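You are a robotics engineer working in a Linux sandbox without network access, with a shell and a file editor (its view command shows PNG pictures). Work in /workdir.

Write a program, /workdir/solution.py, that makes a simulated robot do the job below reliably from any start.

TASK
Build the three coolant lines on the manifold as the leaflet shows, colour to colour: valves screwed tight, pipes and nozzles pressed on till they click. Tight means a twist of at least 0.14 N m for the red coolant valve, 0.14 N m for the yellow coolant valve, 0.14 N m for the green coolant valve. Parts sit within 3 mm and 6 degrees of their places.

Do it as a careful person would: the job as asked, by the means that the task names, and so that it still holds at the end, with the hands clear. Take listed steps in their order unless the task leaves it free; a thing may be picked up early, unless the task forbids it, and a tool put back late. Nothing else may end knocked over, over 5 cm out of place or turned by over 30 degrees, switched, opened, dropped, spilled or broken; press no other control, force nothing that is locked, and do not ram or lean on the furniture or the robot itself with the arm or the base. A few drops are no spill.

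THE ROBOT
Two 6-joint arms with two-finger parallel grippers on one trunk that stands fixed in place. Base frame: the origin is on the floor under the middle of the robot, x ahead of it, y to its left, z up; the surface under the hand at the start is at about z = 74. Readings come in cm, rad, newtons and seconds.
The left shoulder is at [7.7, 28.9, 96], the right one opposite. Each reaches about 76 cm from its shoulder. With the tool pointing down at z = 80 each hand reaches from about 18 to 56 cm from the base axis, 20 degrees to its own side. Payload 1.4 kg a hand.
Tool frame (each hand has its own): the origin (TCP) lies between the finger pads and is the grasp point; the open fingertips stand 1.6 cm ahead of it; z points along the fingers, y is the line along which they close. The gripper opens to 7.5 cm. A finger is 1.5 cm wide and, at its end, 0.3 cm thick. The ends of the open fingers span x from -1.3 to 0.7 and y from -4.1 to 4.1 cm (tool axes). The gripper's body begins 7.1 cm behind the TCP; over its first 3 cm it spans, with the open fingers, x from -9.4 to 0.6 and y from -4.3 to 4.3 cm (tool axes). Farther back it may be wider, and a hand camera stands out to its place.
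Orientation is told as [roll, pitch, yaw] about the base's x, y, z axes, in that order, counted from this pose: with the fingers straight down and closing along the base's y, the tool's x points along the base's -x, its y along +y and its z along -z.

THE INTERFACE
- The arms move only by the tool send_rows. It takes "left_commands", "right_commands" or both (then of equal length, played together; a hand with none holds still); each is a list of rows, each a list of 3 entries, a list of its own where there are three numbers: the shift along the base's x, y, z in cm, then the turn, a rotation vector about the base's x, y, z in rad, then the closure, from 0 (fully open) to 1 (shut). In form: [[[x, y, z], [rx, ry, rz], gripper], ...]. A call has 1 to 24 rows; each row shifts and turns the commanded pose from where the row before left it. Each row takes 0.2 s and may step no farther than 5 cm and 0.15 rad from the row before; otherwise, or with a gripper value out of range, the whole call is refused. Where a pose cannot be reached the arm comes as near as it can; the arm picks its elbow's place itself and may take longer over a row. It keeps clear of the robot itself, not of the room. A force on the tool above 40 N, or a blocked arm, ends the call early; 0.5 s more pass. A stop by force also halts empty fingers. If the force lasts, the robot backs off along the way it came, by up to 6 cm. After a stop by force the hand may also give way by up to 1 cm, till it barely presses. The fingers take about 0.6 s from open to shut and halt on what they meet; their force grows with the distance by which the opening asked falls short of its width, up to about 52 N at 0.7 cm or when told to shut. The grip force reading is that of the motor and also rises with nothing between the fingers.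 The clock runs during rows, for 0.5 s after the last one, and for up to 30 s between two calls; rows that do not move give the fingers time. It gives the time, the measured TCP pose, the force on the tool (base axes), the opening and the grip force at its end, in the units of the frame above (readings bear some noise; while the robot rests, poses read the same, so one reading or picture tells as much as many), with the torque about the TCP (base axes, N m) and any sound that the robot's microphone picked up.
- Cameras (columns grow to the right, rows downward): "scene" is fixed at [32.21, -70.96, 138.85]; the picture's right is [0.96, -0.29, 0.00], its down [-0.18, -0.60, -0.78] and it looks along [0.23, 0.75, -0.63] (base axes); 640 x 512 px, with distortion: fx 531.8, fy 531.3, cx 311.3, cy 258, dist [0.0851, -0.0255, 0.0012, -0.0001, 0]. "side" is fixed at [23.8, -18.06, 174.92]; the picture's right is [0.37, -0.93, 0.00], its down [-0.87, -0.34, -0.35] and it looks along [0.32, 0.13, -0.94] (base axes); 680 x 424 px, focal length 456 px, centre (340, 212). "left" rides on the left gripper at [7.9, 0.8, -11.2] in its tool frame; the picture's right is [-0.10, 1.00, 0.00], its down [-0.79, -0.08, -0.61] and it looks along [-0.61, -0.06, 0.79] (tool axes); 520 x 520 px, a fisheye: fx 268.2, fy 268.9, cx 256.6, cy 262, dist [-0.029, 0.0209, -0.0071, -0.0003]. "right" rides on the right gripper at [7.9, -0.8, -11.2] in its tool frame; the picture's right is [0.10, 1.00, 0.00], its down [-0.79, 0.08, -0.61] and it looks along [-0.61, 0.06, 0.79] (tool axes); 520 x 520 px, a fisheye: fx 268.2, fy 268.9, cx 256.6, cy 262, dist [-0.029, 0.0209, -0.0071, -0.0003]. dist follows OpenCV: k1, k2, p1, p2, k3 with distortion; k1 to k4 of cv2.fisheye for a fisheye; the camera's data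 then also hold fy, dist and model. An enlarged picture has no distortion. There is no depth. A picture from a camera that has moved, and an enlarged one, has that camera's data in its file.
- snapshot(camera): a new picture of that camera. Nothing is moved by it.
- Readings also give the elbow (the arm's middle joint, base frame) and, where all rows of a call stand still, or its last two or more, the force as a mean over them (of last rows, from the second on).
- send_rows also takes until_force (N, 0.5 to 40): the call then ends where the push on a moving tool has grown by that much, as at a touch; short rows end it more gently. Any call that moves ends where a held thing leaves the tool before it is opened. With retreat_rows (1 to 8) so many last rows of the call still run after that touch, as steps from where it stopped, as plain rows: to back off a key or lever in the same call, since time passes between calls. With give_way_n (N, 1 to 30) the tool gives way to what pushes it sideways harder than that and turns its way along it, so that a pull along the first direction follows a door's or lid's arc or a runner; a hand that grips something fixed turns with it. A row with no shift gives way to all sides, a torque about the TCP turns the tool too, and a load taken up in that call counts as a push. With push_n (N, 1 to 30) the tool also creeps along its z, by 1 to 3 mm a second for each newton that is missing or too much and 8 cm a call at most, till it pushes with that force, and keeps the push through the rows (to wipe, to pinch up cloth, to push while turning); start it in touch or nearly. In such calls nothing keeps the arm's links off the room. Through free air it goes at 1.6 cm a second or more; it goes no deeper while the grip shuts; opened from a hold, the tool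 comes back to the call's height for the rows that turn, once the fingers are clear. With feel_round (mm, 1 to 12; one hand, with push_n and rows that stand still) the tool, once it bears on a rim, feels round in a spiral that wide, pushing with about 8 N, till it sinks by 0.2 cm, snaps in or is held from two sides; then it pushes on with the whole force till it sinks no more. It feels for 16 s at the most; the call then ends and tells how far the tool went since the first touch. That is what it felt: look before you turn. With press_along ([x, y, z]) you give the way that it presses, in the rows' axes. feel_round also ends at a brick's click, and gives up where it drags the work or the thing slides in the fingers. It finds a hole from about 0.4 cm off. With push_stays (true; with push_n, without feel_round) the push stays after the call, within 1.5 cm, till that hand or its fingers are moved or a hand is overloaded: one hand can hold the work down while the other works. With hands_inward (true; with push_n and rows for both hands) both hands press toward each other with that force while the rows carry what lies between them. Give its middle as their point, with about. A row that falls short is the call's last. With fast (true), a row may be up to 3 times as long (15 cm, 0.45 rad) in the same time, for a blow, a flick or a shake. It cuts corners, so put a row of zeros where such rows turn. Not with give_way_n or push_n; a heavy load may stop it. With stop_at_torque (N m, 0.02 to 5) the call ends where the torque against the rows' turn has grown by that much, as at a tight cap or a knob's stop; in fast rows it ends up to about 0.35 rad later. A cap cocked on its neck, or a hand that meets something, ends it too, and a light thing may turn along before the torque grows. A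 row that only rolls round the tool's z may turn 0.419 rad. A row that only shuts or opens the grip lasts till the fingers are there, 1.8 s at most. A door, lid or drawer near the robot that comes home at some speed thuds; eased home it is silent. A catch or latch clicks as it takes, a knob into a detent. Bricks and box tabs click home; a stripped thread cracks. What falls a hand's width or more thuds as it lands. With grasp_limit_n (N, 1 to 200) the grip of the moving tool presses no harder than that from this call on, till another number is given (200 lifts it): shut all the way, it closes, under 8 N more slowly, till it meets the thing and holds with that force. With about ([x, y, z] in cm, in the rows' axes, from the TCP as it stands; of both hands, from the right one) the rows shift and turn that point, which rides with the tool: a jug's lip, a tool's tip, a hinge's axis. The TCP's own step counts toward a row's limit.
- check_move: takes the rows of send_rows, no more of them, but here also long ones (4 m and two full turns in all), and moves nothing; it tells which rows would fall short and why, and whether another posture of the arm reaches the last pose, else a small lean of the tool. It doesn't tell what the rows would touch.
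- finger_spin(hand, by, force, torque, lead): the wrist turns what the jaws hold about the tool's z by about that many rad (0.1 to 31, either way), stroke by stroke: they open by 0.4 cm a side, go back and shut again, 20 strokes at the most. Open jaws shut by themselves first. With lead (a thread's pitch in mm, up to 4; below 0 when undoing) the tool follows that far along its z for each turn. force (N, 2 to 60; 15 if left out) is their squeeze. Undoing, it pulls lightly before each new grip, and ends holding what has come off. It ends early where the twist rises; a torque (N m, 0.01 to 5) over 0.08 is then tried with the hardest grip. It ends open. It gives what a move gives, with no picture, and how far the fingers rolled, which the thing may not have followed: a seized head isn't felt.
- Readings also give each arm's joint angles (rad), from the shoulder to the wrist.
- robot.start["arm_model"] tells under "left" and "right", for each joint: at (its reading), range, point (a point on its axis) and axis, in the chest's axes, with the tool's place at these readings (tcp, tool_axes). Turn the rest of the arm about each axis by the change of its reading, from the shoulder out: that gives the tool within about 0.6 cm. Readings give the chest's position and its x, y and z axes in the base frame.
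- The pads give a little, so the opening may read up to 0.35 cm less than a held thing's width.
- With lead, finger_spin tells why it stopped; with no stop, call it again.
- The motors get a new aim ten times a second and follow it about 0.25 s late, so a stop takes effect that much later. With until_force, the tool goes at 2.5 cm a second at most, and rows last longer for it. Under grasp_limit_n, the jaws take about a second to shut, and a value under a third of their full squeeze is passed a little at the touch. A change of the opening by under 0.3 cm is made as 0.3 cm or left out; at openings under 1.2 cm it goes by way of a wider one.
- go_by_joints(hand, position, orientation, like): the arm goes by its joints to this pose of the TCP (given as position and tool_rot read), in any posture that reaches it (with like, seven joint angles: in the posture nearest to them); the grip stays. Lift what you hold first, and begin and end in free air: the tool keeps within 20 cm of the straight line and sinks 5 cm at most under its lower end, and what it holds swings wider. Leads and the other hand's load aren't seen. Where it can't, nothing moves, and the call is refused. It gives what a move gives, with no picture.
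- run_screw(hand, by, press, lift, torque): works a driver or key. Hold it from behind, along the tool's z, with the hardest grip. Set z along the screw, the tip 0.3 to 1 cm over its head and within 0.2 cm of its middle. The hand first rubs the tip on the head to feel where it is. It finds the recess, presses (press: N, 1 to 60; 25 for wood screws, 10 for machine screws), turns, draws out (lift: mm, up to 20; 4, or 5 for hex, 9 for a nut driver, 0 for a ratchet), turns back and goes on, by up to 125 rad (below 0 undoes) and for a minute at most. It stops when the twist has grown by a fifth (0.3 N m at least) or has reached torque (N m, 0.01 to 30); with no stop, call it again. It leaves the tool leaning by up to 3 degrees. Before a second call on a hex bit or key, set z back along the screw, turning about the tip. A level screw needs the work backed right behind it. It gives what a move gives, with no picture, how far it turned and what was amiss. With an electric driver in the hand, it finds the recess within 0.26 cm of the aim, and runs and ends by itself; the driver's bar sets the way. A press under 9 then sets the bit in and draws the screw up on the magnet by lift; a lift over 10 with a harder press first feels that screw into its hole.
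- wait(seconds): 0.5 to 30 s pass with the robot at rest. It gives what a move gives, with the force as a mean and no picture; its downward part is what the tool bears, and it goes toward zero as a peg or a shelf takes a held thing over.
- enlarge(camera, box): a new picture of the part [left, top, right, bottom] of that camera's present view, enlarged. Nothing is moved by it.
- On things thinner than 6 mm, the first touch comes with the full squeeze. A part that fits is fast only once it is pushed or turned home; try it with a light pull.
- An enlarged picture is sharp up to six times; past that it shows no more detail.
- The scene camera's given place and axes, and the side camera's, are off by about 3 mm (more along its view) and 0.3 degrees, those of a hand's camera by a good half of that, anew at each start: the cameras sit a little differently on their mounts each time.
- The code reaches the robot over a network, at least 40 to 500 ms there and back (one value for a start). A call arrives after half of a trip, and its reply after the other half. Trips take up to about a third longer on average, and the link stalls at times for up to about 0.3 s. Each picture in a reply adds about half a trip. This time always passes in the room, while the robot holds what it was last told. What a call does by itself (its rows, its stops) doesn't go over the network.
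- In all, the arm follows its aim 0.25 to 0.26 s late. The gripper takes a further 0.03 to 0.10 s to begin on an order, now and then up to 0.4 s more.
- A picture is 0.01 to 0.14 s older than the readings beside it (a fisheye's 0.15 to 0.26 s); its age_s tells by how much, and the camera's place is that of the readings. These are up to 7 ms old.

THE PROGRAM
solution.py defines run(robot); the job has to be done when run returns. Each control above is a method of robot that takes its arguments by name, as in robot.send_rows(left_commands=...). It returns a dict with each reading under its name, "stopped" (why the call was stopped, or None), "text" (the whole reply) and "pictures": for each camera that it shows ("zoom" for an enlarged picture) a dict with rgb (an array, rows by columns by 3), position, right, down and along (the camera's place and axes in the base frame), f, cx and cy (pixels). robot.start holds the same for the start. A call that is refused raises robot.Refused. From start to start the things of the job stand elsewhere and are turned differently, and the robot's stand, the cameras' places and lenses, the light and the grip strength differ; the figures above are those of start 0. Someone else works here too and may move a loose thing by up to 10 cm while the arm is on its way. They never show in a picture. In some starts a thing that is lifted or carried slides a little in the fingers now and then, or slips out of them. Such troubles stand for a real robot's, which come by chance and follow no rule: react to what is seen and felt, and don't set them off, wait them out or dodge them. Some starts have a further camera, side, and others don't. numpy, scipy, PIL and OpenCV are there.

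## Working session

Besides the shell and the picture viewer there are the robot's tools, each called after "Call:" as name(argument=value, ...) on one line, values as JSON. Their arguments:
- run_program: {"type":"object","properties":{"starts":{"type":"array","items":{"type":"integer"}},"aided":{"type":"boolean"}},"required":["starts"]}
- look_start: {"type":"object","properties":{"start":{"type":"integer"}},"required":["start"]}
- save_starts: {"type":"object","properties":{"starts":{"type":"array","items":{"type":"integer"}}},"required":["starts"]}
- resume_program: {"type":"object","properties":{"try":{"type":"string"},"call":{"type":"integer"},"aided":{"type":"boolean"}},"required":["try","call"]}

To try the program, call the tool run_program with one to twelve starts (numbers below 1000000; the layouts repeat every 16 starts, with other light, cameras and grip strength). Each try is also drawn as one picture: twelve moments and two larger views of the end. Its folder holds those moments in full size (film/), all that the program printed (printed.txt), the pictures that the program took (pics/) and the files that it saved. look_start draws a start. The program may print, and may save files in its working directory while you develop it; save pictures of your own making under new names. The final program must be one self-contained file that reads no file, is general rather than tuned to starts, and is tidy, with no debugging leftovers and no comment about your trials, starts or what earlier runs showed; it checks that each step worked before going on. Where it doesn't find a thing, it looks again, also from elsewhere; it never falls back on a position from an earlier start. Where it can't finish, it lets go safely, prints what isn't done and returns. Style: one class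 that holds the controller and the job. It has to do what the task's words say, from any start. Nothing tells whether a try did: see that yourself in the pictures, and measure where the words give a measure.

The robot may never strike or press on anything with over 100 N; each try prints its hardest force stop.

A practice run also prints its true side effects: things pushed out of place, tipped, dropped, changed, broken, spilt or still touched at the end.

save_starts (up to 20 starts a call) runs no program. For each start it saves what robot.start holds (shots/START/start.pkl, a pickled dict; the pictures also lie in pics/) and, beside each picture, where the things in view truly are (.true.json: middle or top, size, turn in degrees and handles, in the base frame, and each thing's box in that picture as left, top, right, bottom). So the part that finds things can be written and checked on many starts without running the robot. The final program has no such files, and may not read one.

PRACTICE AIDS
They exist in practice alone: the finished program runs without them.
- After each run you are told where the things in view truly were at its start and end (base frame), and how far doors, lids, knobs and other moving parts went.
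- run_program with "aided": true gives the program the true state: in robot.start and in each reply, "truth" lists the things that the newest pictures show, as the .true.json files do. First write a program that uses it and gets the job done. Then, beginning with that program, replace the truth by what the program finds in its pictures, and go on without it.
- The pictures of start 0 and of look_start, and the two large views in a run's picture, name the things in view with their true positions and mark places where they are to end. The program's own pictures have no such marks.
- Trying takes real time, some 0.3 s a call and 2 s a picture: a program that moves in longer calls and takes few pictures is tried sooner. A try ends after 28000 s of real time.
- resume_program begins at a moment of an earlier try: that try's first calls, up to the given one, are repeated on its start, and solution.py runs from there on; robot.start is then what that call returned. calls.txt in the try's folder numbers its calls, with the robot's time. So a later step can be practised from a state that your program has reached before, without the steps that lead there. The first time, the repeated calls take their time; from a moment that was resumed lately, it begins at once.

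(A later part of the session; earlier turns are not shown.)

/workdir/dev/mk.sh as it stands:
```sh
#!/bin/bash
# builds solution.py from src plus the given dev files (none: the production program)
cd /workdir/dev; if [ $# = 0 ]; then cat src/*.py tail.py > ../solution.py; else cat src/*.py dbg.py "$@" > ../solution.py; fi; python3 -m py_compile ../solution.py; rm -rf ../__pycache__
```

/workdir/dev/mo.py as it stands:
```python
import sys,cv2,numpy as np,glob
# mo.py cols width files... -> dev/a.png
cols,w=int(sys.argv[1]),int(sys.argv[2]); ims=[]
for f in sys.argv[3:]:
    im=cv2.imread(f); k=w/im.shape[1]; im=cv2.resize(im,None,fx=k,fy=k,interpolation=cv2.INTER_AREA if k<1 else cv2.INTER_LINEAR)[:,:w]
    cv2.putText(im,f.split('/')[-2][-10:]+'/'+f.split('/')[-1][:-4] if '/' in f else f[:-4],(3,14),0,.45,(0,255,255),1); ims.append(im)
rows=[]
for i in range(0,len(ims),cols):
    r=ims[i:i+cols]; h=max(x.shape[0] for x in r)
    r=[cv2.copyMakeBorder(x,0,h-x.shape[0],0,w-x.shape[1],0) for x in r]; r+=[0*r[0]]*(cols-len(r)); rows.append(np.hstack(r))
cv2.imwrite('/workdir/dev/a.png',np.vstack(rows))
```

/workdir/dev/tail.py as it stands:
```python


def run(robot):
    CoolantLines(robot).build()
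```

```bash
cd /workdir; grep -n "SAVED\|STEP" runs/049_start204/log.txt | tail -12; awk '/SAVED 19/,/SAVED 20/' runs/049_start204/log.txt | cut -c1-230; cat dev/src/d_arm.py | sed -n 1,225p
```

```text
347:1797.7 SAVED 15 at call 1066
348:1797.7 STEP 15 mount red pipe [-17.68  21.22   1.4 ] head -30 slope 0 sc 0.77 cpu 158
372:1885.4 SAVED 16 at call 1132
373:1885.4 STEP 16 mount green pipe [  2.51 -26.5    6.14] head -175 slope 89 sc 0.85 cpu 164
403:1973.4 SAVED 17 at call 1203
404:1973.4 STEP 17 mount yellow pipe [  2.49 -19.9    7.11] head -172 slope 89 sc 0.83 cpu 172
428:2051.6 SAVED 18 at call 1263
429:2051.6 STEP 18 mount red nozzle [-9.14 44.95  0.94] head -30 slope -14 sc 0.88 cpu 178
453:2132.9 SAVED 19 at call 1324
454:2132.9 STEP 19 mount green nozzle [-24.16  -2.92   1.38] head -105 slope 5 sc 0.92 cpu 183
480:2214.7 SAVED 20 at call 1389
481:2214.7 STEP 20 mount yellow nozzle [-10.    36.46   1.06] head 120 slope -10 sc 0.92 cpu 192
2132.9 SAVED 19 at call 1324
2132.9 STEP 19 mount green nozzle [-24.16  -2.92   1.38] head -105 slope 5 sc 0.92 cpu 183
2134.2 PICK green nozzle [-24.16  -2.92   1.38] head -105 slope 5 sc 0.92 left cost 1.0 open 4.2 w 2.4 foot [0.89 0.   0.86] slant 80 lean 5 q [-66.  64.  59.  64.  -2.  36.]
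2147.9 measure left ['left', 'side', 'scene'] True fix 36.0 0.95 own 0.89 hand [ 0.01  0.04 -0.01  0.17  0.12 -0.06] [('green', 'nozzle', np.float64(169.0), np.float64(0.9))]
2147.9 check_place [ 0.44 -0.24 -0.03] green nozzle [-23.72  -3.16   1.35] head -103 slope 5 sc 0.95
2147.9 replan left cost 1.1 open 4.2 w 2.4 foot [0.89 0.   0.86] slant 80 lean 5 q [-66.  65.  56.  66.  -3.  35.]
2153.5 measure left ['left', 'side', 'scene'] True fix 21.0 0.84 own 0.96 hand [ 0.01  0.06 -0.    0.1   0.08  0.02] [('green', 'nozzle', np.float64(176.0), np.float64(0.94))]
2153.5 check_place [ 0.07 -0.03  0.02] green nozzle [-23.65  -3.19   1.38] head -104 slope 5 sc 0.93
2153.5 replan left cost 1.0 open 4.2 w 2.4 foot [ 0.89 -0.    0.86] slant 80 lean 5 q [-66.  65.  56.  65.  -2.  36.]
2163.4 settle 5 [-0.08  0.12 -0.16  0.26  0.27  0.34]
2168.6 shut 2.55
2171.8 measure left ['left', 'left', 'side', 'scene'] False fix 21.0 0.84 own 0.45 hand [ 0.01 -0.01 -0.01  0.01 -0.13 -0.17] [('green', 'nozzle', np.float64(128.0), np.float64(0.49))]
2171.8 grip open 2.55 foot [ 0.78 -0.16  0.97] slant 81.1 skew 2.2 foot at [-23.35  -1.1    4.55] tilt [-11.49 -56.03]
2171.8 picked 2.55
2171.8 INSERT green nozzle left lever 80 [-55.  48.  86. -29. -41.  -9.]
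2183.7 measure left ['left', 'left', 'side', 'scene'] True fix 58.0 0.87 own 0.53 hand [ 0.02 -0.1   0.03  0.11  0.06 -0.01] [('green', 'nozzle', np.float64(143.0), np.float64(0.43)), ('green', 'pipe', np.float64(275.0), np.float6
2183.7 measure left ['left', 'left', 'side', 'scene'] True fix 60.0 0.87 own 0.54 hand [ 0.02 -0.02  0.   -0.01  0.13 -0.  ] [('green', 'nozzle', np.float64(148.0), np.float64(0.45)), ('green', 'pipe', np.float64(280.0), np.float6
2183.7 grip open 2.55 foot [ 0.86 -0.14  0.89] slant 80.5 skew 1.3 foot at [-0.57 -7.41 20.88] tilt [-0.41 -1.  ]
2191.9 settle 1 [ 0.07  0.08  0.2  -0.37 -0.22  0.09]
2193.3 measure left ['left', 'left', 'side', 'scene'] True fix 53.0 0.9 own 0.53 hand [ 0.01  0.01 -0.01 -0.13 -0.1  -0.01] [('green', 'nozzle', np.float64(138.0), np.float64(0.42)), ('green', 'pipe', np.float64(325.0), np.float64
2193.3 measure left ['left', 'left', 'side', 'scene'] True fix 53.0 0.9 own 0.54 hand [ 0.01  0.01  0.   -0.11 -0.07 -0.  ] [('green', 'nozzle', np.float64(140.0), np.float64(0.42)), ('green', 'pipe', np.float64(328.0), np.float64
2193.3 grip open 2.55 foot [ 0.85 -0.14  0.88] slant 81.0 skew 1.5 foot at [-0.06 -7.57 19.04] tilt [ 0.62 -0.14]
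2204.8 down [-0.1  -0.18  0.61] [ 0.6 -0.4  0.2]
2206.2 down [-0.1  -0.16  0.54] [-3.9  3.1  1.8]
2206.2 inserted [-0.1  -0.16  0.54] [-3.9   3.1   1.8   0.02  0.03 -0.02]
2210.3   call 1386 send_rows   ['heard: snap']
2210.3 push 18 True [-0.01 -0.15 -0.25]
2214.7 SAVED 20 at call 1389


# ---------------------------------------------------------------- the arms
# Joint angles are counted alike for both arms: azimuth, shoulder, elbow, wrist pitch, wrist yaw
# and roll. With no roll, the hand's camera is on the side that faces the shoulder.

LINKS = (2.0, 26.4, 25.26, 7.4)
STRAIGHT_ELBOW = 0.24
TOOL = np.array([4.4, 0, 16.64])
LOWEST = np.array([-2.5, -1.53, 0.42, -1.53, -1.45, -2.05])
HIGHEST = np.array([2.5, 2.05, 3.05, 1.53, 1.45, 2.05])
DEAD_BAND = np.array([0.26, 0.9, 0.55, 0.52, 0.48, 0.4]) * DEG
STIFFNESS = np.array([80, 80, 80, 10, 10, 10]) * 100.0
ROW_GRAIN = np.repeat([0.01, 0.01 * DEG], 3)
PLAY = np.array([0.16, 0.05, 0.05, 0.06, 0.1, 0.08]) * DEG
REACHES = np.array([20, 20, 15, 8, 8, 5])
FULL_OPENING = 7.5
FULL_GRIP, LIGHT_GRIP = 200, 12
ROBOT_BOXES = [((-40, -44.5, 72), (17, 44.5, 90)), ((-40, -14, 72), (12, 14, 160))]
LOCAL_ERROR = spread_of(0.06, 0.15 * DEG)


def chain(root, joints):
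    """Points on the six joints' axes, those axes, and the tool's pose."""
    azimuth, shoulder, elbow, pitch, yaw, roll = np.moveaxis(joints, -1, 0)
    base = root[:3, :3] @ spin(Z, azimuth)
    upper, fore, wrist = (base @ spin(Y, angle) for angle in (
        shoulder, shoulder + elbow - STRAIGHT_ELBOW, shoulder + elbow + pitch))
    tool = wrist @ spin(X, yaw) @ spin(Z, roll)
    ways = np.stack([base[..., 0], base[..., 0], upper[..., 2], fore[..., 2], wrist[..., 2], wrist[..., 2]], -2)
    points = root[:3, 3] + np.cumsum(ways * np.r_[0, LINKS, 0][:, None], -2)
    axes = np.stack([base[..., 2], base[..., 1], base[..., 1], base[..., 1], wrist[..., 0], tool[..., 2]], -2)
    return Record(points=points, axes=axes, tool=pose(tool, points[..., 5, :] + tool @ TOOL))


def solve_joints(root, tool):
    """The joint angles for a pose. Beyond reach, the elbow's angle runs on past straight."""
    local = inverse(root) @ tool
    wrist = carry(local, -TOOL)
    azimuth = np.arctan2(wrist[..., 1], wrist[..., 0])
    rest = spin(Z, -azimuth) @ local[..., :3, :3]
    pitch = wrapped(np.arctan2(rest[..., 0, 2], rest[..., 2, 2]) - 2.4) + 2.4
    out = length(wrist[..., :2]) - LINKS[0] - LINKS[3] * np.sin(pitch)
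    up = wrist[..., 2] - LINKS[3] * np.cos(pitch)
    cosine = (out ** 2 + up ** 2 - LINKS[1] ** 2 - LINKS[2] ** 2) / (2 * LINKS[1] * LINKS[2])
    bend = np.arccos(np.clip(cosine, -1, 1)) - np.maximum(cosine - 1, 0)
    shoulder = np.arctan2(out, up) - np.arctan2(LINKS[2] * np.sin(bend), LINKS[1] + LINKS[2] * np.cos(bend))
    elbow = bend + STRAIGHT_ELBOW
    return np.stack([azimuth, shoulder, elbow, pitch - shoulder - elbow, -np.arcsin(np.clip(rest[..., 1, 2], -1, 1)),
                     np.arctan2(rest[..., 1, 0], rest[..., 1, 1])], -1)


def leeway(joints):
    """How far the joints are from their nearest limit; below zero they are beyond it."""
    return np.minimum(joints - LOWEST, HIGHEST - joints).min(-1)


def jacobian(links):
    shifts = np.cross(links.axes, links.tool[..., None, :3, 3] - links.points)
    return np.swapaxes(np.concatenate([shifts, links.axes], -1), -1, -2)


def lead_for(links, force, point):
    """How far the soft joints' commands have to be ahead of them to exert this force at the point."""
    return np.sum(np.cross(point[..., None, :] - links.points, force) * links.axes, -1) / STIFFNESS


def error_modes(links):
    """The twists of the hand from each cause of error, at its usual size: offsets of the joints,
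    their sag under the hand's weight, and misplaced mounts at the base and at the tool."""
    joints, rotation = jacobian(links), links.tool[..., :3, :3]
    weight = carry(links.tool, [-4.4, 0, -12])[..., None, :] - links.points
    load = np.sum(np.cross(weight, -Z) * links.axes, -1)[..., None, :] / 30
    lever = np.swapaxes(np.cross(np.eye(3), links.tool[..., None, :3, 3] - links.points[..., :1, :]), -1, -2)
    none, same = np.zeros_like(rotation), np.zeros_like(rotation) + np.eye(3)
    base = np.block([[0.5 * same, 0.4 * DEG * lever], [none, 0.4 * DEG * same]])
    tool = np.block([[0.2 * rotation, none], [none, 0.3 * DEG * rotation]])
    sag = (joints * load)[..., 1:5] * np.array([0.7, 0.7, 2.5, 2.5]) * DEG
    return np.concatenate([joints * np.array([0.7, 1, 1, 2, 2, 2]) * DEG, sag, base, tool], -1)


def nearness(joints, others):
    return np.exp(-np.sum((joints[..., None, :] - others) ** 2, -1) / 0.4)


def new_errors():
    return Record(joints=np.zeros((0, 6)), modes=np.zeros((0, 22)), twists=np.zeros(0), noises=[],
                  inverse=np.zeros((0, 0)), weights=np.zeros(0))


def learn_error(errors, joints, links, twist, noise):
    """Adds a sighting to the Gaussian process that tells how the hand lies off its readings."""
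    errors.joints, errors.modes = np.vstack([errors.joints, joints]), np.vstack([errors.modes, error_modes(links)])
    errors.twists, errors.noises = np.r_[errors.twists, twist], errors.noises + [noise]
    local = np.kron(nearness(errors.joints, errors.joints), LOCAL_ERROR)
    errors.inverse = np.linalg.inv(errors.modes @ errors.modes.T + local + block_diag(*errors.noises))
    errors.weights = errors.inverse @ errors.twists


def hand_error(errors, joints, links):
    return (error_modes(links) @ (errors.modes.T @ errors.weights)
            + nearness(joints, errors.joints) @ errors.weights.reshape(-1, 6) @ LOCAL_ERROR)


def hand_spread(errors, joints, links):
    modes = error_modes(links)
    shared = modes @ errors.modes.T + np.kron(nearness(joints, errors.joints), LOCAL_ERROR)
    return modes @ modes.T + LOCAL_ERROR - shared @ errors.inverse @ shared.T


def hand_at(arm, joints):
    """Where the hand truly is at these joint angles."""
    links = chain(arm.root, joints)
    return moved(links.tool, hand_error(arm.errors, joints, links))


def joints_for(arm, hand):
    """The joint angles that truly bring the hand to this pose."""
    joints = solve_joints(arm.root, hand)
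    for _ in range(3):
        joints = solve_joints(arm.root, moved(hand, -hand_error(arm.errors, joints, chain(arm.root, joints))))
    return joints


def finger_balls():
    """Balls (x, y, z, radius) that fill the finger on the tool's +y side when it is shut."""
    balls = []
    for z in (1.45, 1.0, 0.5, 0, -0.7, -1.5, -2.4, -3.4, -4.4, -5.4, -6.3):
        radius = np.interp(z, (-6.2, -1.5, 1.45), (1.15, 0.45, 0.15))
        back = np.interp(z, (-6, -5.3, -4, -2, 0, 1.6), (-9.4, -8, -5.2, -3.2, -1.3, -0.2))
        count = 1 + int(np.ceil((0.7 - back - 2 * radius) / max(0.6, 1.8 * radius)))
        balls += [(x, radius, z, radius) for x in np.linspace(back + radius, 0.7 - radius, count)]
    return np.array(balls)


FINGER = finger_balls()
FINGERTIP = np.array([0.25, 0, 1.45])
PALM = np.array([(x, y, -8.3, 1.5) for x in (-8.2, -5.7, -3.1, -0.6) for y in (-3.2, -1.1, 1.1, 3.2)]
                + [(-4.4, 0, z, 3.5) for z in (-11.5, -14, -16.6, -19)]
                + [(x, 0, -12.5, 1.1) for x in (0, 1.7, 3.4, 5.1, 6.8)]
                + [(8.7, y, -12.2, 2.1) for y in (-0.6, 0.6)])
PALM_FACE = np.array(list(product(np.linspace(-9.4, 0.7, 5), np.linspace(-4.5, 4.5, 9), (-6.9, -9, -12))))
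HAND_HULL = np.array([(-1, 0, -2, 5), (-4.4, 0, -8, 7), (-4.4, 0, -15, 5), (6, 0, -12.3, 5)])


def hand_balls(opening):
    finger = FINGER + np.multiply.outer(opening, [0, 0.5, 0, 0])[..., None, :]
    return np.concatenate([finger, finger * [1, -1, 1, 1], np.broadcast_to(PALM, finger.shape[:-2] + PALM.shape)], -2)


def part_balls(part):
    balls = np.c_[np.outer(part.shape.heights, Z), part.shape.radii]
    lever = [(0, 1.7, z, 0.35) for z in (2.3, 3.0, 3.7)]
    return np.vstack([balls, lever]) if part.kind == 'valve' else balls


def carry_balls(frame, balls):
    points = carry(frame, balls[..., :3])
    return np.concatenate([points, np.broadcast_to(balls[..., 3:], points.shape[:-1] + (1,))], -1)


def part_balls_at(part):
    return carry_balls(part.frame, part_balls(part))


def link_balls(links):
    shoulder, elbow, wrist, swivel = (links.points[..., i, None, :] for i in (1, 2, 3, 4))
    points = np.concatenate([shoulder + (elbow - shoulder) * np.linspace(0.4, 1, 4)[:, None],
                             elbow + (wrist - elbow) * np.linspace(0.2, 1, 5)[:, None],
                             swivel - links.axes[..., 4, None, :] * np.array([[2], [5]])], -2)
    radii = np.r_[[4.5] * 3, 5.5, [4.5] * 4, 5, 4.2, 4.2]
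    return np.concatenate([points, np.broadcast_to(radii[:, None], points.shape[:-1] + (1,))], -1)


def part_distance(part, points):
    local = carry(inverse(part.frame), points)
    cells = np.stack([length(local[..., :2]), local[..., 2] + 4], -1) / MAP_STEP
    distance = sample(part.shape.map, cells)
    if part.kind == 'valve':
        distance = np.minimum(distance, box_distance(local, *LEVER))
        distance = np.minimum(distance, np.maximum(length(local[..., :2]) - 1.36, np.abs(local[..., 2] - 1.45) - 0.35))
    return distance


def leaflet_distance(frame, points):
    x, y, z = np.moveaxis(carry(inverse(frame), points), -1, 0)
    face = unit(LEAFLET[3] - LEAFLET[0])
    return np.max([z * face[0] - x * face[2], np.abs(y) - LEAFLET[1, 1], z - LEAFLET[2, 2],
                   x - LEAFLET_DEPTH], axis=0) - 0.5


def gap_to(balls, distance, low, high):
    """For each set of balls, its least gap to a thing that lies within the box, up to 3 cm."""
    near = np.ones(balls.shape[:-1], bool)
    for axis, (least, most) in enumerate(zip(low, high)):
        near &= np.abs(balls[..., axis] - (least + most) / 2) < balls[..., 3] + 3 + (most - least) / 2
    gaps = np.full(near.shape, 3.0)
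    if near.any():
        gaps[near] = np.minimum(distance(balls[near][:, :3]) - balls[near][:, 3], 3)
    return gaps.min(-1)


def gap_to_part(balls, part):
    ends = carry(part.frame, [Z * 0, Z * part.shape.length])
    return gap_to(balls, partial(part_distance, part), ends.min(0) - 1.5, ends.max(0) + 1.5)


def gap_to_box(balls, low, high):
    return gap_to(balls, partial(box_distance, low=low, high=high), low, high)


def hidden_by(balls, eye, points):
    """Whether the balls lie in the way from the eye to each point."""
    ways, centres = unit(points - eye), balls[:, :3] - eye
    return (length(centres) ** 2 - (ways @ centres.T) ** 2 < balls[:, 3] ** 2).any(1)


def mask_balls(view, balls):
    """Marks as hidden what lies behind the balls."""
    ways = balls[:, :3] - view.frame[:3, 3]
    across = unit(np.cross(ways, view.frame[:3, 1]))
    rims = np.stack([across, np.cross(unit(ways), across), unit(ways)], 1)
    ahead = (unit(ways) @ view.frame[:3, 2] > 0.4) & (length(ways) > 1.5 * balls[:, 3])
    for ball, rim in zip(balls[ahead], rims[ahead]):
        fill(view.hidden, project(view, ball[:3] + circle(ball[3] + 0.25, 0, 12) @ rim))
```

```bash
cd /workdir; sed -n 1380,1392p runs/049_start204/calls.txt; cat > dev/x36.py <<'EOF'
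def run(robot):
    s = robot.start
    print({k: s[k] for k in s if k.startswith('left_') and 'joint' not in k and 'elbow' not in k})
    for cam in ('left', 'side', 'scene'):
        r = robot.snapshot(camera=cam)
        for t in r.get('truth', []):
            if 'nozzle' in t['name'] and 'green' in t['name'] or 'medium' in t['name']: print(cam, {k: v for k, v in t.items() if k not in ('box', 'size', 'handles')})
EOF
dev/mk.sh x36.py
```

```text
1380 2197.7 s enlarge
1381 2198.3 s enlarge
1382 2201.6 s send_rows
1383 2202.7 s send_rows
1384 2204.8 s send_rows
1385 2206.2 s send_rows
1386 2210.3 s send_rows
1387 2211.5 s send_rows
1388 2212.8 s send_rows
1389 2214.7 s send_rows
1390 2216.0 s wait
1391 2216.4 s snapshot
1392 2217.3 s snapshot
```

Call:
resume_program(try="049_start204", call=1386, aided=true)

```text
start 204: the program ran to its end; ended at 2212 s after 3 calls; force stops 0; side effects: coolant nozzle green is still touched; picture: runs/050_start204/film.png
truly, at the start (base frame, cm): red coolant valve middle [47.3, 15.4, 75.5], turned -23.0 degrees; short jointed pipe middle [38.2, -35.5, 75.2], turned 160.0 degrees; red needle nozzle middle [58.9, 36.0, 74.9], turned -19.0 degrees; yellow coolant valve middle [76.2, 13.9, 75.2], turned 80.0 degrees; long jointed pipe middle [52.5, -27.4, 81.1], turned -90.0 degrees; yellow wide nozzle middle [40.0, 29.0, 75.1], turned 119.0 degrees; green coolant valve middle [62.4, 2.2, 75.2], turned 132.0 degrees; medium jointed pipe middle [52.5, -34.0, 80.1], turned -90.0 degrees; green shower nozzle middle [59.1, -15.4, 75.4], turned 14.0 degrees
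truly, at the end (base frame, cm): red coolant valve middle [49.6, 0.0, 79.9], turned -90.0 degrees; short jointed pipe middle [50.0, 0.0, 85.8], turned 140.0 degrees; red needle nozzle middle [50.0, 0.0, 91.3], turned -169.0 degrees; yellow coolant valve middle [50.1, -7.2, 79.9], turned 158.0 degrees; long jointed pipe middle [50.0, -7.5, 87.8], turned -149.0 degrees; yellow wide nozzle middle [40.0, 29.0, 75.1], turned 119.0 degrees; green coolant valve middle [49.9, -14.7, 79.9], turned -162.0 degrees; medium jointed pipe middle [50.0, -15.0, 86.8], turned -126.0 degrees; green shower nozzle middle [50.2, -15.1, 92.9], turned 150.0 degrees; leaflet middle [80.3, -15.1, 87.3], turned -87.0 degrees
{'left_position': [50.39, -14.55, 90.95], 'left_tool_rot': [-0.028, -1.365, -0.157], 'left_contact_force': [-2.1, 2.1, 0.8], 'left_ft_torque': [-0.02, -0.07, -0.08], 'left_grip_width': 2.25, 'left_grasp_force': 55.0}
left {'name': 'medium jointed pipe', 'centre': [50.0, -15.0, 86.8], 'yaw': -126.0, 'tilt': 0, 'foot_top_z': [81.4, 92.1]}
left {'name': 'green shower nozzle', 'centre': [50.2, -15.1, 92.9], 'yaw': 150.0, 'tilt': 7, 'foot_top_z': [90.7, 95.0]}
side {'name': 'medium jointed pipe', 'centre': [50.0, -15.0, 86.8], 'yaw': -126.0, 'tilt': 0, 'foot_top_z': [81.4, 92.1]}
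side {'name': 'green shower nozzle', 'centre': [50.2, -15.1, 92.9], 'yaw': 150.0, 'tilt': 7, 'foot_top_z': [90.7, 95.0]}
scene {'name': 'medium jointed pipe', 'centre': [50.0, -15.0, 86.8], 'yaw': -126.0, 'tilt': 0, 'foot_top_z': [81.4, 92.1]}
scene {'name': 'green shower nozzle', 'centre': [50.2, -15.1, 92.9], 'yaw': 150.0, 'tilt': 7, 'foot_top_z': [90.7, 95.0]}
```

```bash
cd /workdir; cat > dev/x37.py <<'EOF'
def run(robot):
    def show(tag, r=None):
        if r: print(tag, r['left_position'], r['left_tool_rot'], r['left_contact_force'], r['left_grip_width'], r['stopped'], [l for l in r['text'].split('\n') if 'heard' in l])
        r = robot.snapshot(camera='side')
        for t in r.get('truth', []):
            if 'nozzle' in t['name'] and 'green' in t['name']: print('   ', t['centre'], t['tilt'], t['yaw'], t['foot_top_z'])
    def rows(shift, turn=(0, 0, 0), n=4, g=1, **k):
        return robot.send_rows(left_commands=[[list(np.array(shift) / n), list(np.array(turn) / n), g]] * n + [[[0, 0, 0], [0, 0, 0], g]] * 3, **k)
    show('start')
    for k in range(3):
        show('down', rows([0, 0, -1.5]))
    show('back', rows([0, 0, 4.5]))
    for k in range(3):
        show('turn', rows([-0.3, 0.15, 0], [-0.04, -0.08, 0]))
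    show('back', rows([0.9, -0.45, 0], [0.12, 0.24, 0]))
    for k in range(6):
        show('up', rows([0, 0, 1.5]))
EOF
dev/mk.sh x37.py; ls runs/049_start204/ | grep "^v21[6-9]"
```

```text
v2171_351_left_m.jpg
v2171_352_left_m.jpg
v2171_353_side_m.jpg
v2171_354_scene_m.jpg
v2183_355_left_m.jpg
v2183_356_left_m.jpg
v2183_357_side_m.jpg
v2183_358_scene_m.jpg
v2183_359_left_m.jpg
v2183_360_left_m.jpg
v2183_361_side_m.jpg
v2183_362_scene_m.jpg
v2193_363_left_m.jpg
v2193_364_left_m.jpg
v2193_365_side_m.jpg
v2193_366_scene_m.jpg
v2193_367_left_m.jpg
v2193_368_left_m.jpg
v2193_369_side_m.jpg
v2193_370_scene_m.jpg
```

Call:
resume_program(try="049_start204", call=1386, aided=true)

```text
start 204: the program ran to its end; ended at 2251 s after 29 calls; force stops 0; side effects: coolant nozzle green is still touched; picture: runs/051_start204/film.png
truly, at the start (base frame, cm): red coolant valve middle [47.3, 15.4, 75.5], turned -23.0 degrees; short jointed pipe middle [38.2, -35.5, 75.2], turned 160.0 degrees; red needle nozzle middle [58.9, 36.0, 74.9], turned -19.0 degrees; yellow coolant valve middle [76.2, 13.9, 75.2], turned 80.0 degrees; long jointed pipe middle [52.5, -27.4, 81.1], turned -90.0 degrees; yellow wide nozzle middle [40.0, 29.0, 75.1], turned 119.0 degrees; green coolant valve middle [62.4, 2.2, 75.2], turned 132.0 degrees; medium jointed pipe middle [52.5, -34.0, 80.1], turned -90.0 degrees; green shower nozzle middle [59.1, -15.4, 75.4], turned 14.0 degrees
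truly, at the end (base frame, cm): red coolant valve middle [49.6, 0.0, 79.9], turned -90.0 degrees; short jointed pipe middle [50.0, 0.0, 85.8], turned 140.0 degrees; red needle nozzle middle [50.0, 0.0, 91.3], turned -169.0 degrees; yellow coolant valve middle [50.1, -7.2, 79.9], turned 158.0 degrees; long jointed pipe middle [50.0, -7.5, 87.8], turned -149.0 degrees; yellow wide nozzle middle [40.0, 29.0, 75.1], turned 119.0 degrees; green coolant valve middle [49.9, -14.7, 79.9], turned -162.0 degrees; medium jointed pipe middle [49.9, -15.0, 86.8], turned -127.0 degrees; green shower nozzle middle [50.3, -15.2, 93.0], turned 148.0 degrees; leaflet middle [80.3, -15.1, 87.3], turned -87.0 degrees
    [50.2, -15.1, 92.9] 7 150.0 [90.7, 95.0]
down [50.45, -14.62, 90.88] [-0.077, -1.38, -0.098] [-6.5, 2.5, 2.9] 2.25 None []
    [50.2, -15.1, 92.9] 6 151.0 [90.8, 95.0]
down [50.49, -14.74, 90.82] [-0.178, -1.407, 0.025] [-8.0, 5.0, 6.1] 2.25 None []
    [50.2, -15.1, 92.9] 5 152.0 [90.8, 94.9]
down [50.58, -14.79, 90.75] [-0.356, -1.434, 0.223] [-10.7, 6.1, 7.9] 2.25 None []
    [50.2, -15.0, 92.8] 4 154.0 [90.8, 94.9]
back [50.48, -14.65, 90.93] [-0.052, -1.396, -0.106] [-4.4, 1.2, 1.6] 2.25 None []
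    [50.2, -15.1, 92.8] 5 152.0 [90.8, 94.9]
turn [50.33, -14.56, 90.88] [-0.324, -1.447, 0.138] [2.3, -2.5, 0.1] 2.25 None []
    [50.0, -15.0, 92.8] 3 150.0 [90.8, 94.8]
turn [50.12, -14.73, 90.82] [-1.108, -1.491, 0.896] [4.7, -4.6, -0.5] 2.25 None []
    [49.9, -14.9, 92.8] 4 149.0 [90.8, 94.9]
turn [50.04, -14.82, 90.81] [-2.046, -1.478, 1.811] [7.6, -6.3, -0.8] 2.25 None []
    [49.7, -14.8, 92.9] 8 148.0 [90.7, 95.0]
back [50.45, -14.61, 90.94] [-0.043, -1.389, -0.132] [-4.9, 2.7, 3.0] 2.25 None []
    [50.2, -15.1, 92.8] 6 151.0 [90.7, 94.9]
up [50.43, -14.53, 91.04] [0.021, -1.37, -0.196] [-0.2, -2.2, -1.0] 2.25 None []
    [50.2, -15.1, 92.8] 7 151.0 [90.8, 94.9]
up [50.36, -14.47, 91.17] [0.086, -1.34, -0.271] [2.5, -2.3, -3.1] 2.25 None []
    [50.2, -15.1, 92.9] 9 150.0 [90.8, 95.0]
up [50.26, -14.46, 91.27] [0.117, -1.314, -0.316] [4.4, -4.7, -5.4] 2.25 None []
    [50.2, -15.1, 92.9] 11 149.0 [90.7, 95.1]
up [50.14, -14.5, 91.39] [0.155, -1.283, -0.366] [5.9, -4.6, -6.4] 2.25 None []
    [50.2, -15.1, 92.9] 12 149.0 [90.7, 95.1]
up [50.07, -14.52, 91.5] [0.178, -1.255, -0.4] [6.9, -6.2, -9.6] 2.25 None []
    [50.3, -15.2, 93.0] 14 148.0 [90.8, 95.2]
up [50.05, -14.51, 91.62] [0.194, -1.228, -0.422] [9.6, -6.5, -11.2] 2.25 None []
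    [50.3, -15.2, 93.0] 16 148.0 [90.7, 95.2]
```

```bash
cd /workdir; cat > dev/x37.py <<'EOF'
def run(robot):
    def show(tag, r=None):
        if r: print(tag, r['left_position'], r['left_tool_rot'], r['left_contact_force'], r['left_grip_width'], r['stopped'], [l for l in r['text'].split('\n') if 'heard' in l])
        r = robot.snapshot(camera='side')
        for t in r.get('truth', []):
            if 'nozzle' in t['name'] and 'green' in t['name']: print('   ', t['centre'], t['tilt'], t['yaw'], t['foot_top_z'])
    def rows(shift, turn=(0, 0, 0), n=4, g=1, **k):
        return robot.send_rows(left_commands=[[list(np.array(shift) / n), list(np.array(turn) / n), g]] * n + [[[0, 0, 0], [0, 0, 0], g]] * 3, **k)
    show('open', rows([0, 0, 0], g=0.45))
    show('shut', rows([0, 0, 0]))
    show('turn', rows([-0.45, 0.22, 0], [-0.06, -0.12, 0]))
    show('open', rows([0, 0, 0], g=0.45))
    show('shut', rows([0, 0, 0]))
    show('turn', rows([-0.45, 0.22, 0], [-0.06, -0.12, 0]))
    show('open', rows([0, 0, 0], g=0.45))
    show('back', rows([0.9, -0.45, 0], [0.12, 0.24, 0], g=0.45))
    show('shut', rows([0, 0, 0]))
    show('down', rows([0, 0, -4.5]))
    show('open', rows([0, 0, 0], g=0.45))
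EOF
dev/mk.sh x37.py; python3 dev/mo.py 4 480 runs/049_start204/v2193_36[789]* runs/049_start204/v2193_370*; ls runs/049_start204 | grep -v "^v\|^state"
```

```text
calls.txt
film
film.png
log.txt
pics
printed.txt
solution.py
```

Call:
resume_program(try="049_start204", call=1386, aided=true)

```text
start 204: the program ran to its end; ended at 2243 s after 22 calls; force stops 0; side effects: none; picture: runs/052_start204/film.png
truly, at the start (base frame, cm): red coolant valve middle [47.3, 15.4, 75.5], turned -23.0 degrees; short jointed pipe middle [38.2, -35.5, 75.2], turned 160.0 degrees; red needle nozzle middle [58.9, 36.0, 74.9], turned -19.0 degrees; yellow coolant valve middle [76.2, 13.9, 75.2], turned 80.0 degrees; long jointed pipe middle [52.5, -27.4, 81.1], turned -90.0 degrees; yellow wide nozzle middle [40.0, 29.0, 75.1], turned 119.0 degrees; green coolant valve middle [62.4, 2.2, 75.2], turned 132.0 degrees; medium jointed pipe middle [52.5, -34.0, 80.1], turned -90.0 degrees; green shower nozzle middle [59.1, -15.4, 75.4], turned 14.0 degrees
truly, at the end (base frame, cm): red coolant valve middle [49.6, 0.0, 79.9], turned -90.0 degrees; short jointed pipe middle [50.0, 0.0, 85.8], turned 140.0 degrees; red needle nozzle middle [50.0, 0.0, 91.3], turned -169.0 degrees; yellow coolant valve middle [50.1, -7.2, 79.9], turned 158.0 degrees; long jointed pipe middle [50.0, -7.5, 87.8], turned -149.0 degrees; yellow wide nozzle middle [40.0, 29.0, 75.1], turned 119.0 degrees; green coolant valve middle [49.9, -14.7, 79.9], turned -162.0 degrees; medium jointed pipe middle [50.0, -15.0, 86.8], turned -124.0 degrees; green shower nozzle middle [49.9, -14.9, 92.8], turned 151.0 degrees; leaflet middle [80.3, -15.1, 87.3], turned -87.0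 degrees
open [50.47, -14.53, 91.02] [-0.031, -1.368, -0.154] [-1.1, -0.3, -0.5] 4.15 None []
    [50.2, -15.1, 92.9] 7 150.0 [90.8, 95.0]
shut [50.46, -14.55, 90.96] [-0.025, -1.365, -0.162] [-0.4, 1.0, 0.5] 2.25 None []
    [50.2, -15.0, 92.9] 7 150.0 [90.8, 95.0]
turn [50.29, -14.67, 90.89] [-0.574, -1.468, 0.367] [4.3, -3.0, -0.8] 2.25 None []
    [50.0, -14.9, 92.9] 2 149.0 [90.9, 94.9]
open [50.32, -14.33, 90.98] [-0.585, -1.478, 0.394] [0.6, -0.4, 0.7] 4.15 None []
    [50.0, -15.0, 92.9] 2 149.0 [90.9, 94.8]
shut [50.23, -14.62, 91.03] [-0.635, -1.476, 0.429] [2.9, -2.6, -0.2] 2.25 None []
    [50.0, -14.9, 92.9] 2 149.0 [90.9, 94.8]
turn [50.0, -14.78, 90.91] [-2.042, -1.469, 1.812] [7.9, -6.7, 0.8] 2.25 None []
    [49.7, -14.8, 92.9] 8 148.0 [90.7, 95.0]
open [50.17, -14.07, 90.91] [-2.11, -1.477, 1.918] [0.8, -1.4, -0.4] 4.15 None []
    [49.8, -14.9, 92.9] 7 148.0 [90.8, 95.0]
back [50.38, -13.98, 88.77] [0.127, -1.344, -0.297] [-0.5, 0.2, -0.1] 4.15 None []
    [49.9, -15.0, 92.8] 5 148.0 [90.8, 94.9]
shut [50.25, -14.48, 88.69] [-0.014, -1.339, -0.176] [1.5, -0.3, -0.5] 2.25 None []
    [49.9, -15.0, 92.8] 5 148.0 [90.8, 94.9]
down [50.39, -14.69, 88.48] [-0.1, -1.384, -0.066] [-7.4, 4.6, 5.3] 2.23 None []
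    [49.9, -15.0, 92.8] 5 150.0 [90.8, 94.9]
open [50.52, -14.42, 86.7] [-0.026, -1.373, -0.138] [-1.0, 1.3, 0.4] 4.12 None []
    [49.9, -14.9, 92.8] 5 151.0 [90.8, 94.9]
```

View /workdir/dev/a.png

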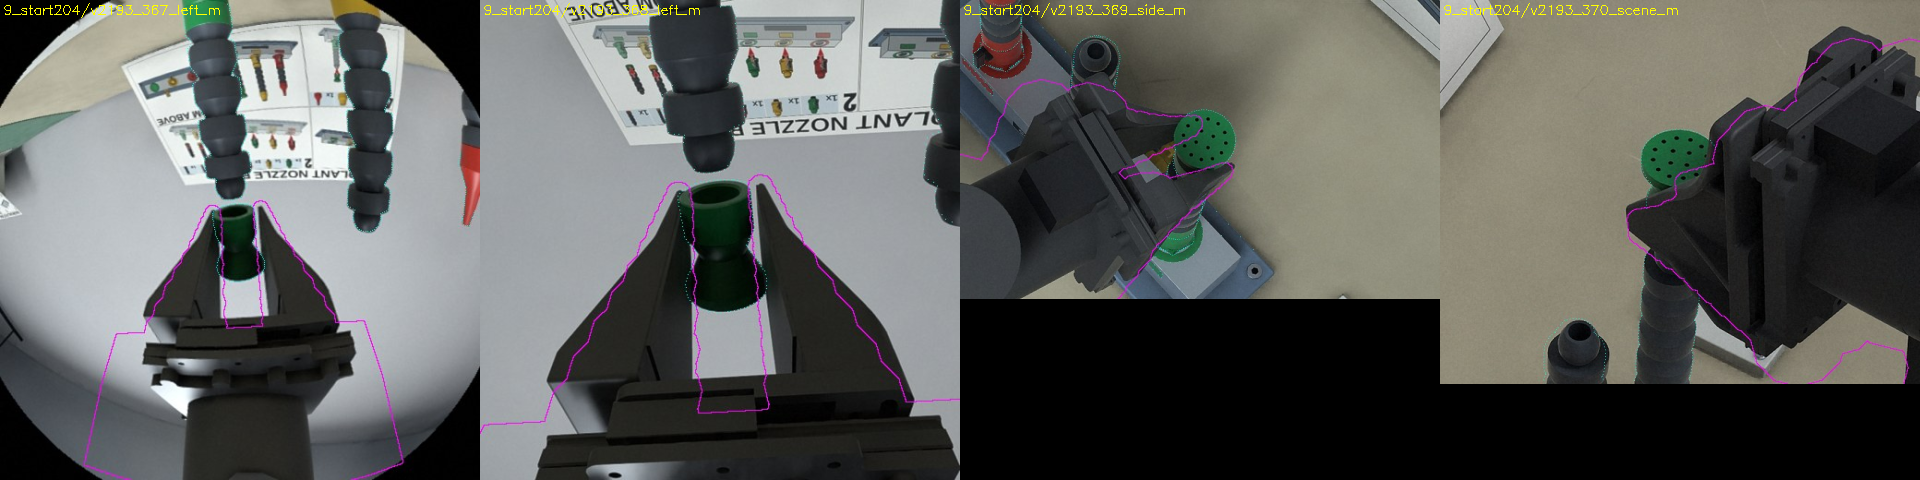

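```bash
cd /workdir; sed -n 1,118p dev/src/a_geo.py | sed -n 15,118p; grep -n "^def " dev/src/c_vision.py
```

```text
from scipy.ndimage import distance_transform_edt, gaussian_filter1d
from scipy.spatial.distance import cdist
from scipy.spatial.transform import Rotation

X, Y, Z = np.eye(3)
DEG = np.pi / 180


# ---------------------------------------------------------------- poses

def turn(vector):
    vector = np.array(vector, float)
    return Rotation.from_rotvec(vector.reshape(-1, 3)).as_matrix().reshape(vector.shape + (3,))


def spin(axis, angle):
    return turn(np.multiply.outer(angle, axis))


def pose(rotation=np.eye(3), place=(0, 0, 0)):
    rotation, place = np.asarray(rotation), np.asarray(place)
    result = np.zeros(np.broadcast_shapes(rotation.shape[:-2], place.shape[:-1]) + (4, 4))
    result[..., :3, :3], result[..., :3, 3], result[..., 3, 3] = rotation, place, 1
    return result


def inverse(frame):
    return np.linalg.inv(frame)


def carry(frame, points):
    """Points given in a frame (or in each of a stack of frames), in the frame's parent."""
    points = np.asarray(points, float)
    shift = frame[..., :3, 3] if points.ndim == 1 else frame[..., None, :3, 3]
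    return points @ np.swapaxes(frame[..., :3, :3], -1, -2) + shift


def moved(frame, twist, pivot=None):
    """The frame turned about the pivot (its own origin if none is given) and shifted."""
    rotation, place = turn(twist[..., 3:]), frame[..., :3, 3]
    if pivot is not None:
        place = pivot + (rotation @ (place - pivot)[..., None])[..., 0]
    return pose(rotation @ frame[..., :3, :3], place + twist[..., :3])


def shifted(frame, shift):
    return pose(frame[..., :3, :3], frame[..., :3, 3] + shift)


def twist_between(start, end):
    rotation = Rotation.from_matrix(end[:3, :3] @ start[:3, :3].T)
    return np.r_[end[:3, 3] - start[:3, 3], rotation.as_rotvec()]


def length(vectors):
    return np.linalg.norm(vectors, axis=-1)


def unit(vectors):
    return vectors / (length(vectors)[..., None] + 1e-12)


def angle_between(a, b):
    return np.arctan2(length(np.cross(a, b)), np.sum(a * b, -1))


def aligning(a, b):
    """The least rotation that takes direction a to direction b."""
    return turn(unit(np.cross(a, b)) * angle_between(a, b)[..., None])


def wrapped(angle):
    return (angle + np.pi) % (2 * np.pi) - np.pi


def circle(radius, height=0.0, count=32):
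    angles = np.arange(count) * 2 * np.pi / count + np.pi / 2
    return np.c_[radius * np.cos(angles), radius * np.sin(angles), np.full(count, height)]


def corners(low, high):
    return np.array(list(product(*zip(low, high))), float)


def box_distance(points, low, high):
    beyond = np.maximum(np.subtract(low, points), points - high)
    return length(np.maximum(beyond, 0)) + np.minimum(beyond.max(-1), 0)


def among(thing, things):
    return int(any(thing is other for other in things))


def longest_run(flags):
    """The indices of the longest unbroken run of true flags round a circle."""
    twice = np.tile(flags, 2)
    runs = np.split(np.arange(len(twice)), np.flatnonzero(np.diff(twice)) + 1)
    return max((run for run in runs if twice[run[0]]), key=len, default=np.zeros(0, int))[:len(flags)] % len(flags)


def ensure(condition, trouble):
    if not condition:
        raise RuntimeError(trouble)

4:def given_pose(picture):
9:def make_view(picture, frame, camera):
16:def shrunk(view, factor):
23:def distortion(view, square):
29:def tangential(view, flat):
34:def project(view, points):
47:def sight(view, pixels):
58:def at_height(view, pixels, height):
63:def pixels_per_cm(view, point):
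70:def in_sight(view, pixels, covered=None, border=4):
79:def grown(layer, radius):
84:def sample(layer, pixels):
89:def fill(layer, pixels, value=1):
94:def fill_ahead(view, layer, points):
101:def tone(rgb, name):
117:def paint_map(image, colour):
125:def dark_map(image):
135:def behind_box(points, eye, low, high):
142:def behind_leaflet(view, points):
151:def behind_things(view, points):
155:def draw_part(view, shape, frame):
165:def silhouette(view, part, border):
170:def part_outline(view, part, covered):
197:def fixture_outline(view, covered):
209:def outlines_in(view, bodies, parts):
223:def match_edges(view, points, inward, tones, reach):
247:def solve_robustly(rows, values, stiffness, pull):
258:def middle(part):
262:def freedom(things, spread, pivot):
267:def adjust(views, bodies, freedoms, parts, reach):
303:def rough_turn(view, parts, angle):
320:def spread_of(shifts, turns):
324:def ring_maps(view, pixels):
330:def find_ports(view, centre, size, height, headings):
356:def find_leaflet(views):
374:def lying(part, heading, slope=0.0, roll=0.0):
379:def centred(part, rotation, place):
383:def attitudes(part):
396:def weigh(view, colour, unknown):
404:def stencils(view, part):
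415:def likeness(view, part):
423:def find_lever(views, valve):
439:def placed(thing, frame):
444:def stains(view, least):
455:def likely_poses(view, part, pixel, count=4):
483:def fitted(views, part, frame, others):
```

```bash
cd /workdir; awk '/^def freedom/,/^def rough_turn/' dev/src/c_vision.py | head -150; awk '/SAVED 10 /,/SAVED 13/' runs/049_start205/log.txt | cut -c1-260
```

```text
def freedom(things, spread, pivot):
    """An unknown twist about the pivot that moves these views and parts together."""
    return Record(things=things, spread=spread, pivot=pivot, twist=np.zeros(6))


def adjust(views, bodies, freedoms, parts, reach):
    """Spends the freedoms on laying the bodies' outlines on the edges in the views, which are
    sought up to reach (cm) away; blur may widen or narrow each outline a little. Leaves with each
    freedom its twist and the spread that is left, and with each body and view the count and the
    share of its edge points that were found."""
    blurs, size = np.eye(len(views) * len(bodies)), 6 * len(freedoms)
    stiffness = block_diag(*[np.linalg.inv(each.spread) for each in freedoms], blurs)
    for scale in (1, 0.6, 0.3, 0.1, 0.1):
        rows, values, (found, sought) = [stiffness[:0]], [[]], np.zeros((2, len(views), len(bodies)))
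        for v, view in enumerate(views):
            for b, (points, inward, tones) in enumerate(outlines_in(view, bodies, parts)):
                if not len(points):
                    continue
                distance = np.median(length(points - view.frame[:3, 3]))
                pixels = int(np.clip(scale * reach * view.focal[0] / distance, 3, 30))
                offset, there, change = match_edges(view, points, inward, tones, pixels)
                noise = np.hypot(0.3 + 0.1 * (pixels - 3), 0.015 * length(change))
                row = [np.c_[change, np.cross(points - each.pivot, change)]
                       * (among(bodies[b], each.things) - among(view, each.things)) for each in freedoms]
                row.append(np.tile(blurs[v * len(bodies) + b], (len(points), 1)))
                rows.append((np.hstack(row) / noise[:, None])[there])
                values.append((offset / noise)[there])
                found[v, b], sought[v, b] = np.sum(there & (np.abs(offset) < 2.5 * noise)), len(points)
        pull = -np.concatenate([each.twist for each in freedoms] + [0 * blurs[0]])
        steps, covariance = solve_robustly(np.vstack(rows), np.concatenate(values), stiffness, pull)
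        for each, step in zip(freedoms, steps[:size].reshape(-1, 6)):
            for thing in each.things:
                thing.frame = moved(thing.frame, step, each.pivot)
            each.twist, each.pivot = each.twist + step, each.pivot + step[:3]
    for i, each in enumerate(freedoms):
        each.left = covariance[6 * i:6 * i + 6, 6 * i:6 * i + 6]
    for things, axis in ((bodies, 0), (views, 1)):
        for thing, count, total in zip(things, found.sum(axis), sought.sum(axis)):
            thing.found, thing.share = count, count / max(total, 25)


def rough_turn(view, parts, angle):
 325.6 SAVED 10 at call 286
 325.6 STEP 10 handy_pick yellow valve [-29.    63.04  20.15] head -121 slope 59 sc 0.69 cpu 79
 326.7 SAVED 11 at call 289
 326.7 STEP 11 mount red valve [ 4.22 40.28  1.26] head 122 slope -1 sc 0.86 cpu 80
 326.7 PICK red valve [ 4.22 40.28  1.26] head 122 slope -1 sc 0.86 left cost 1.5 open 5.0 w 3.2 foot [ 3.03 -0.44  2.45] slant 60 lean 31 q [  18.   53.   91.   28.   30. -107.]
 326.7 TROUBLE red valve RuntimeError('the hand is not free')
 340.0 SAVED 12 at call 297
 340.0 STEP 12 mount green valve [-15.14  39.05   1.3 ] head -45 slope -0 sc 0.90 cpu 85
 341.1 PICK green valve [-15.14  39.05   1.3 ] head -45 slope -0 sc 0.90 left cost 1.3 open 5.0 w 3.2 foot [ 3.03 -0.44  2.45] slant 60 lean 30 q [-11.  54.  91.  61. -17.  29.]
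 341.1 TROUBLE green valve RuntimeError('the hand is not free')
 351.8 SAVED 13 at call 306
```

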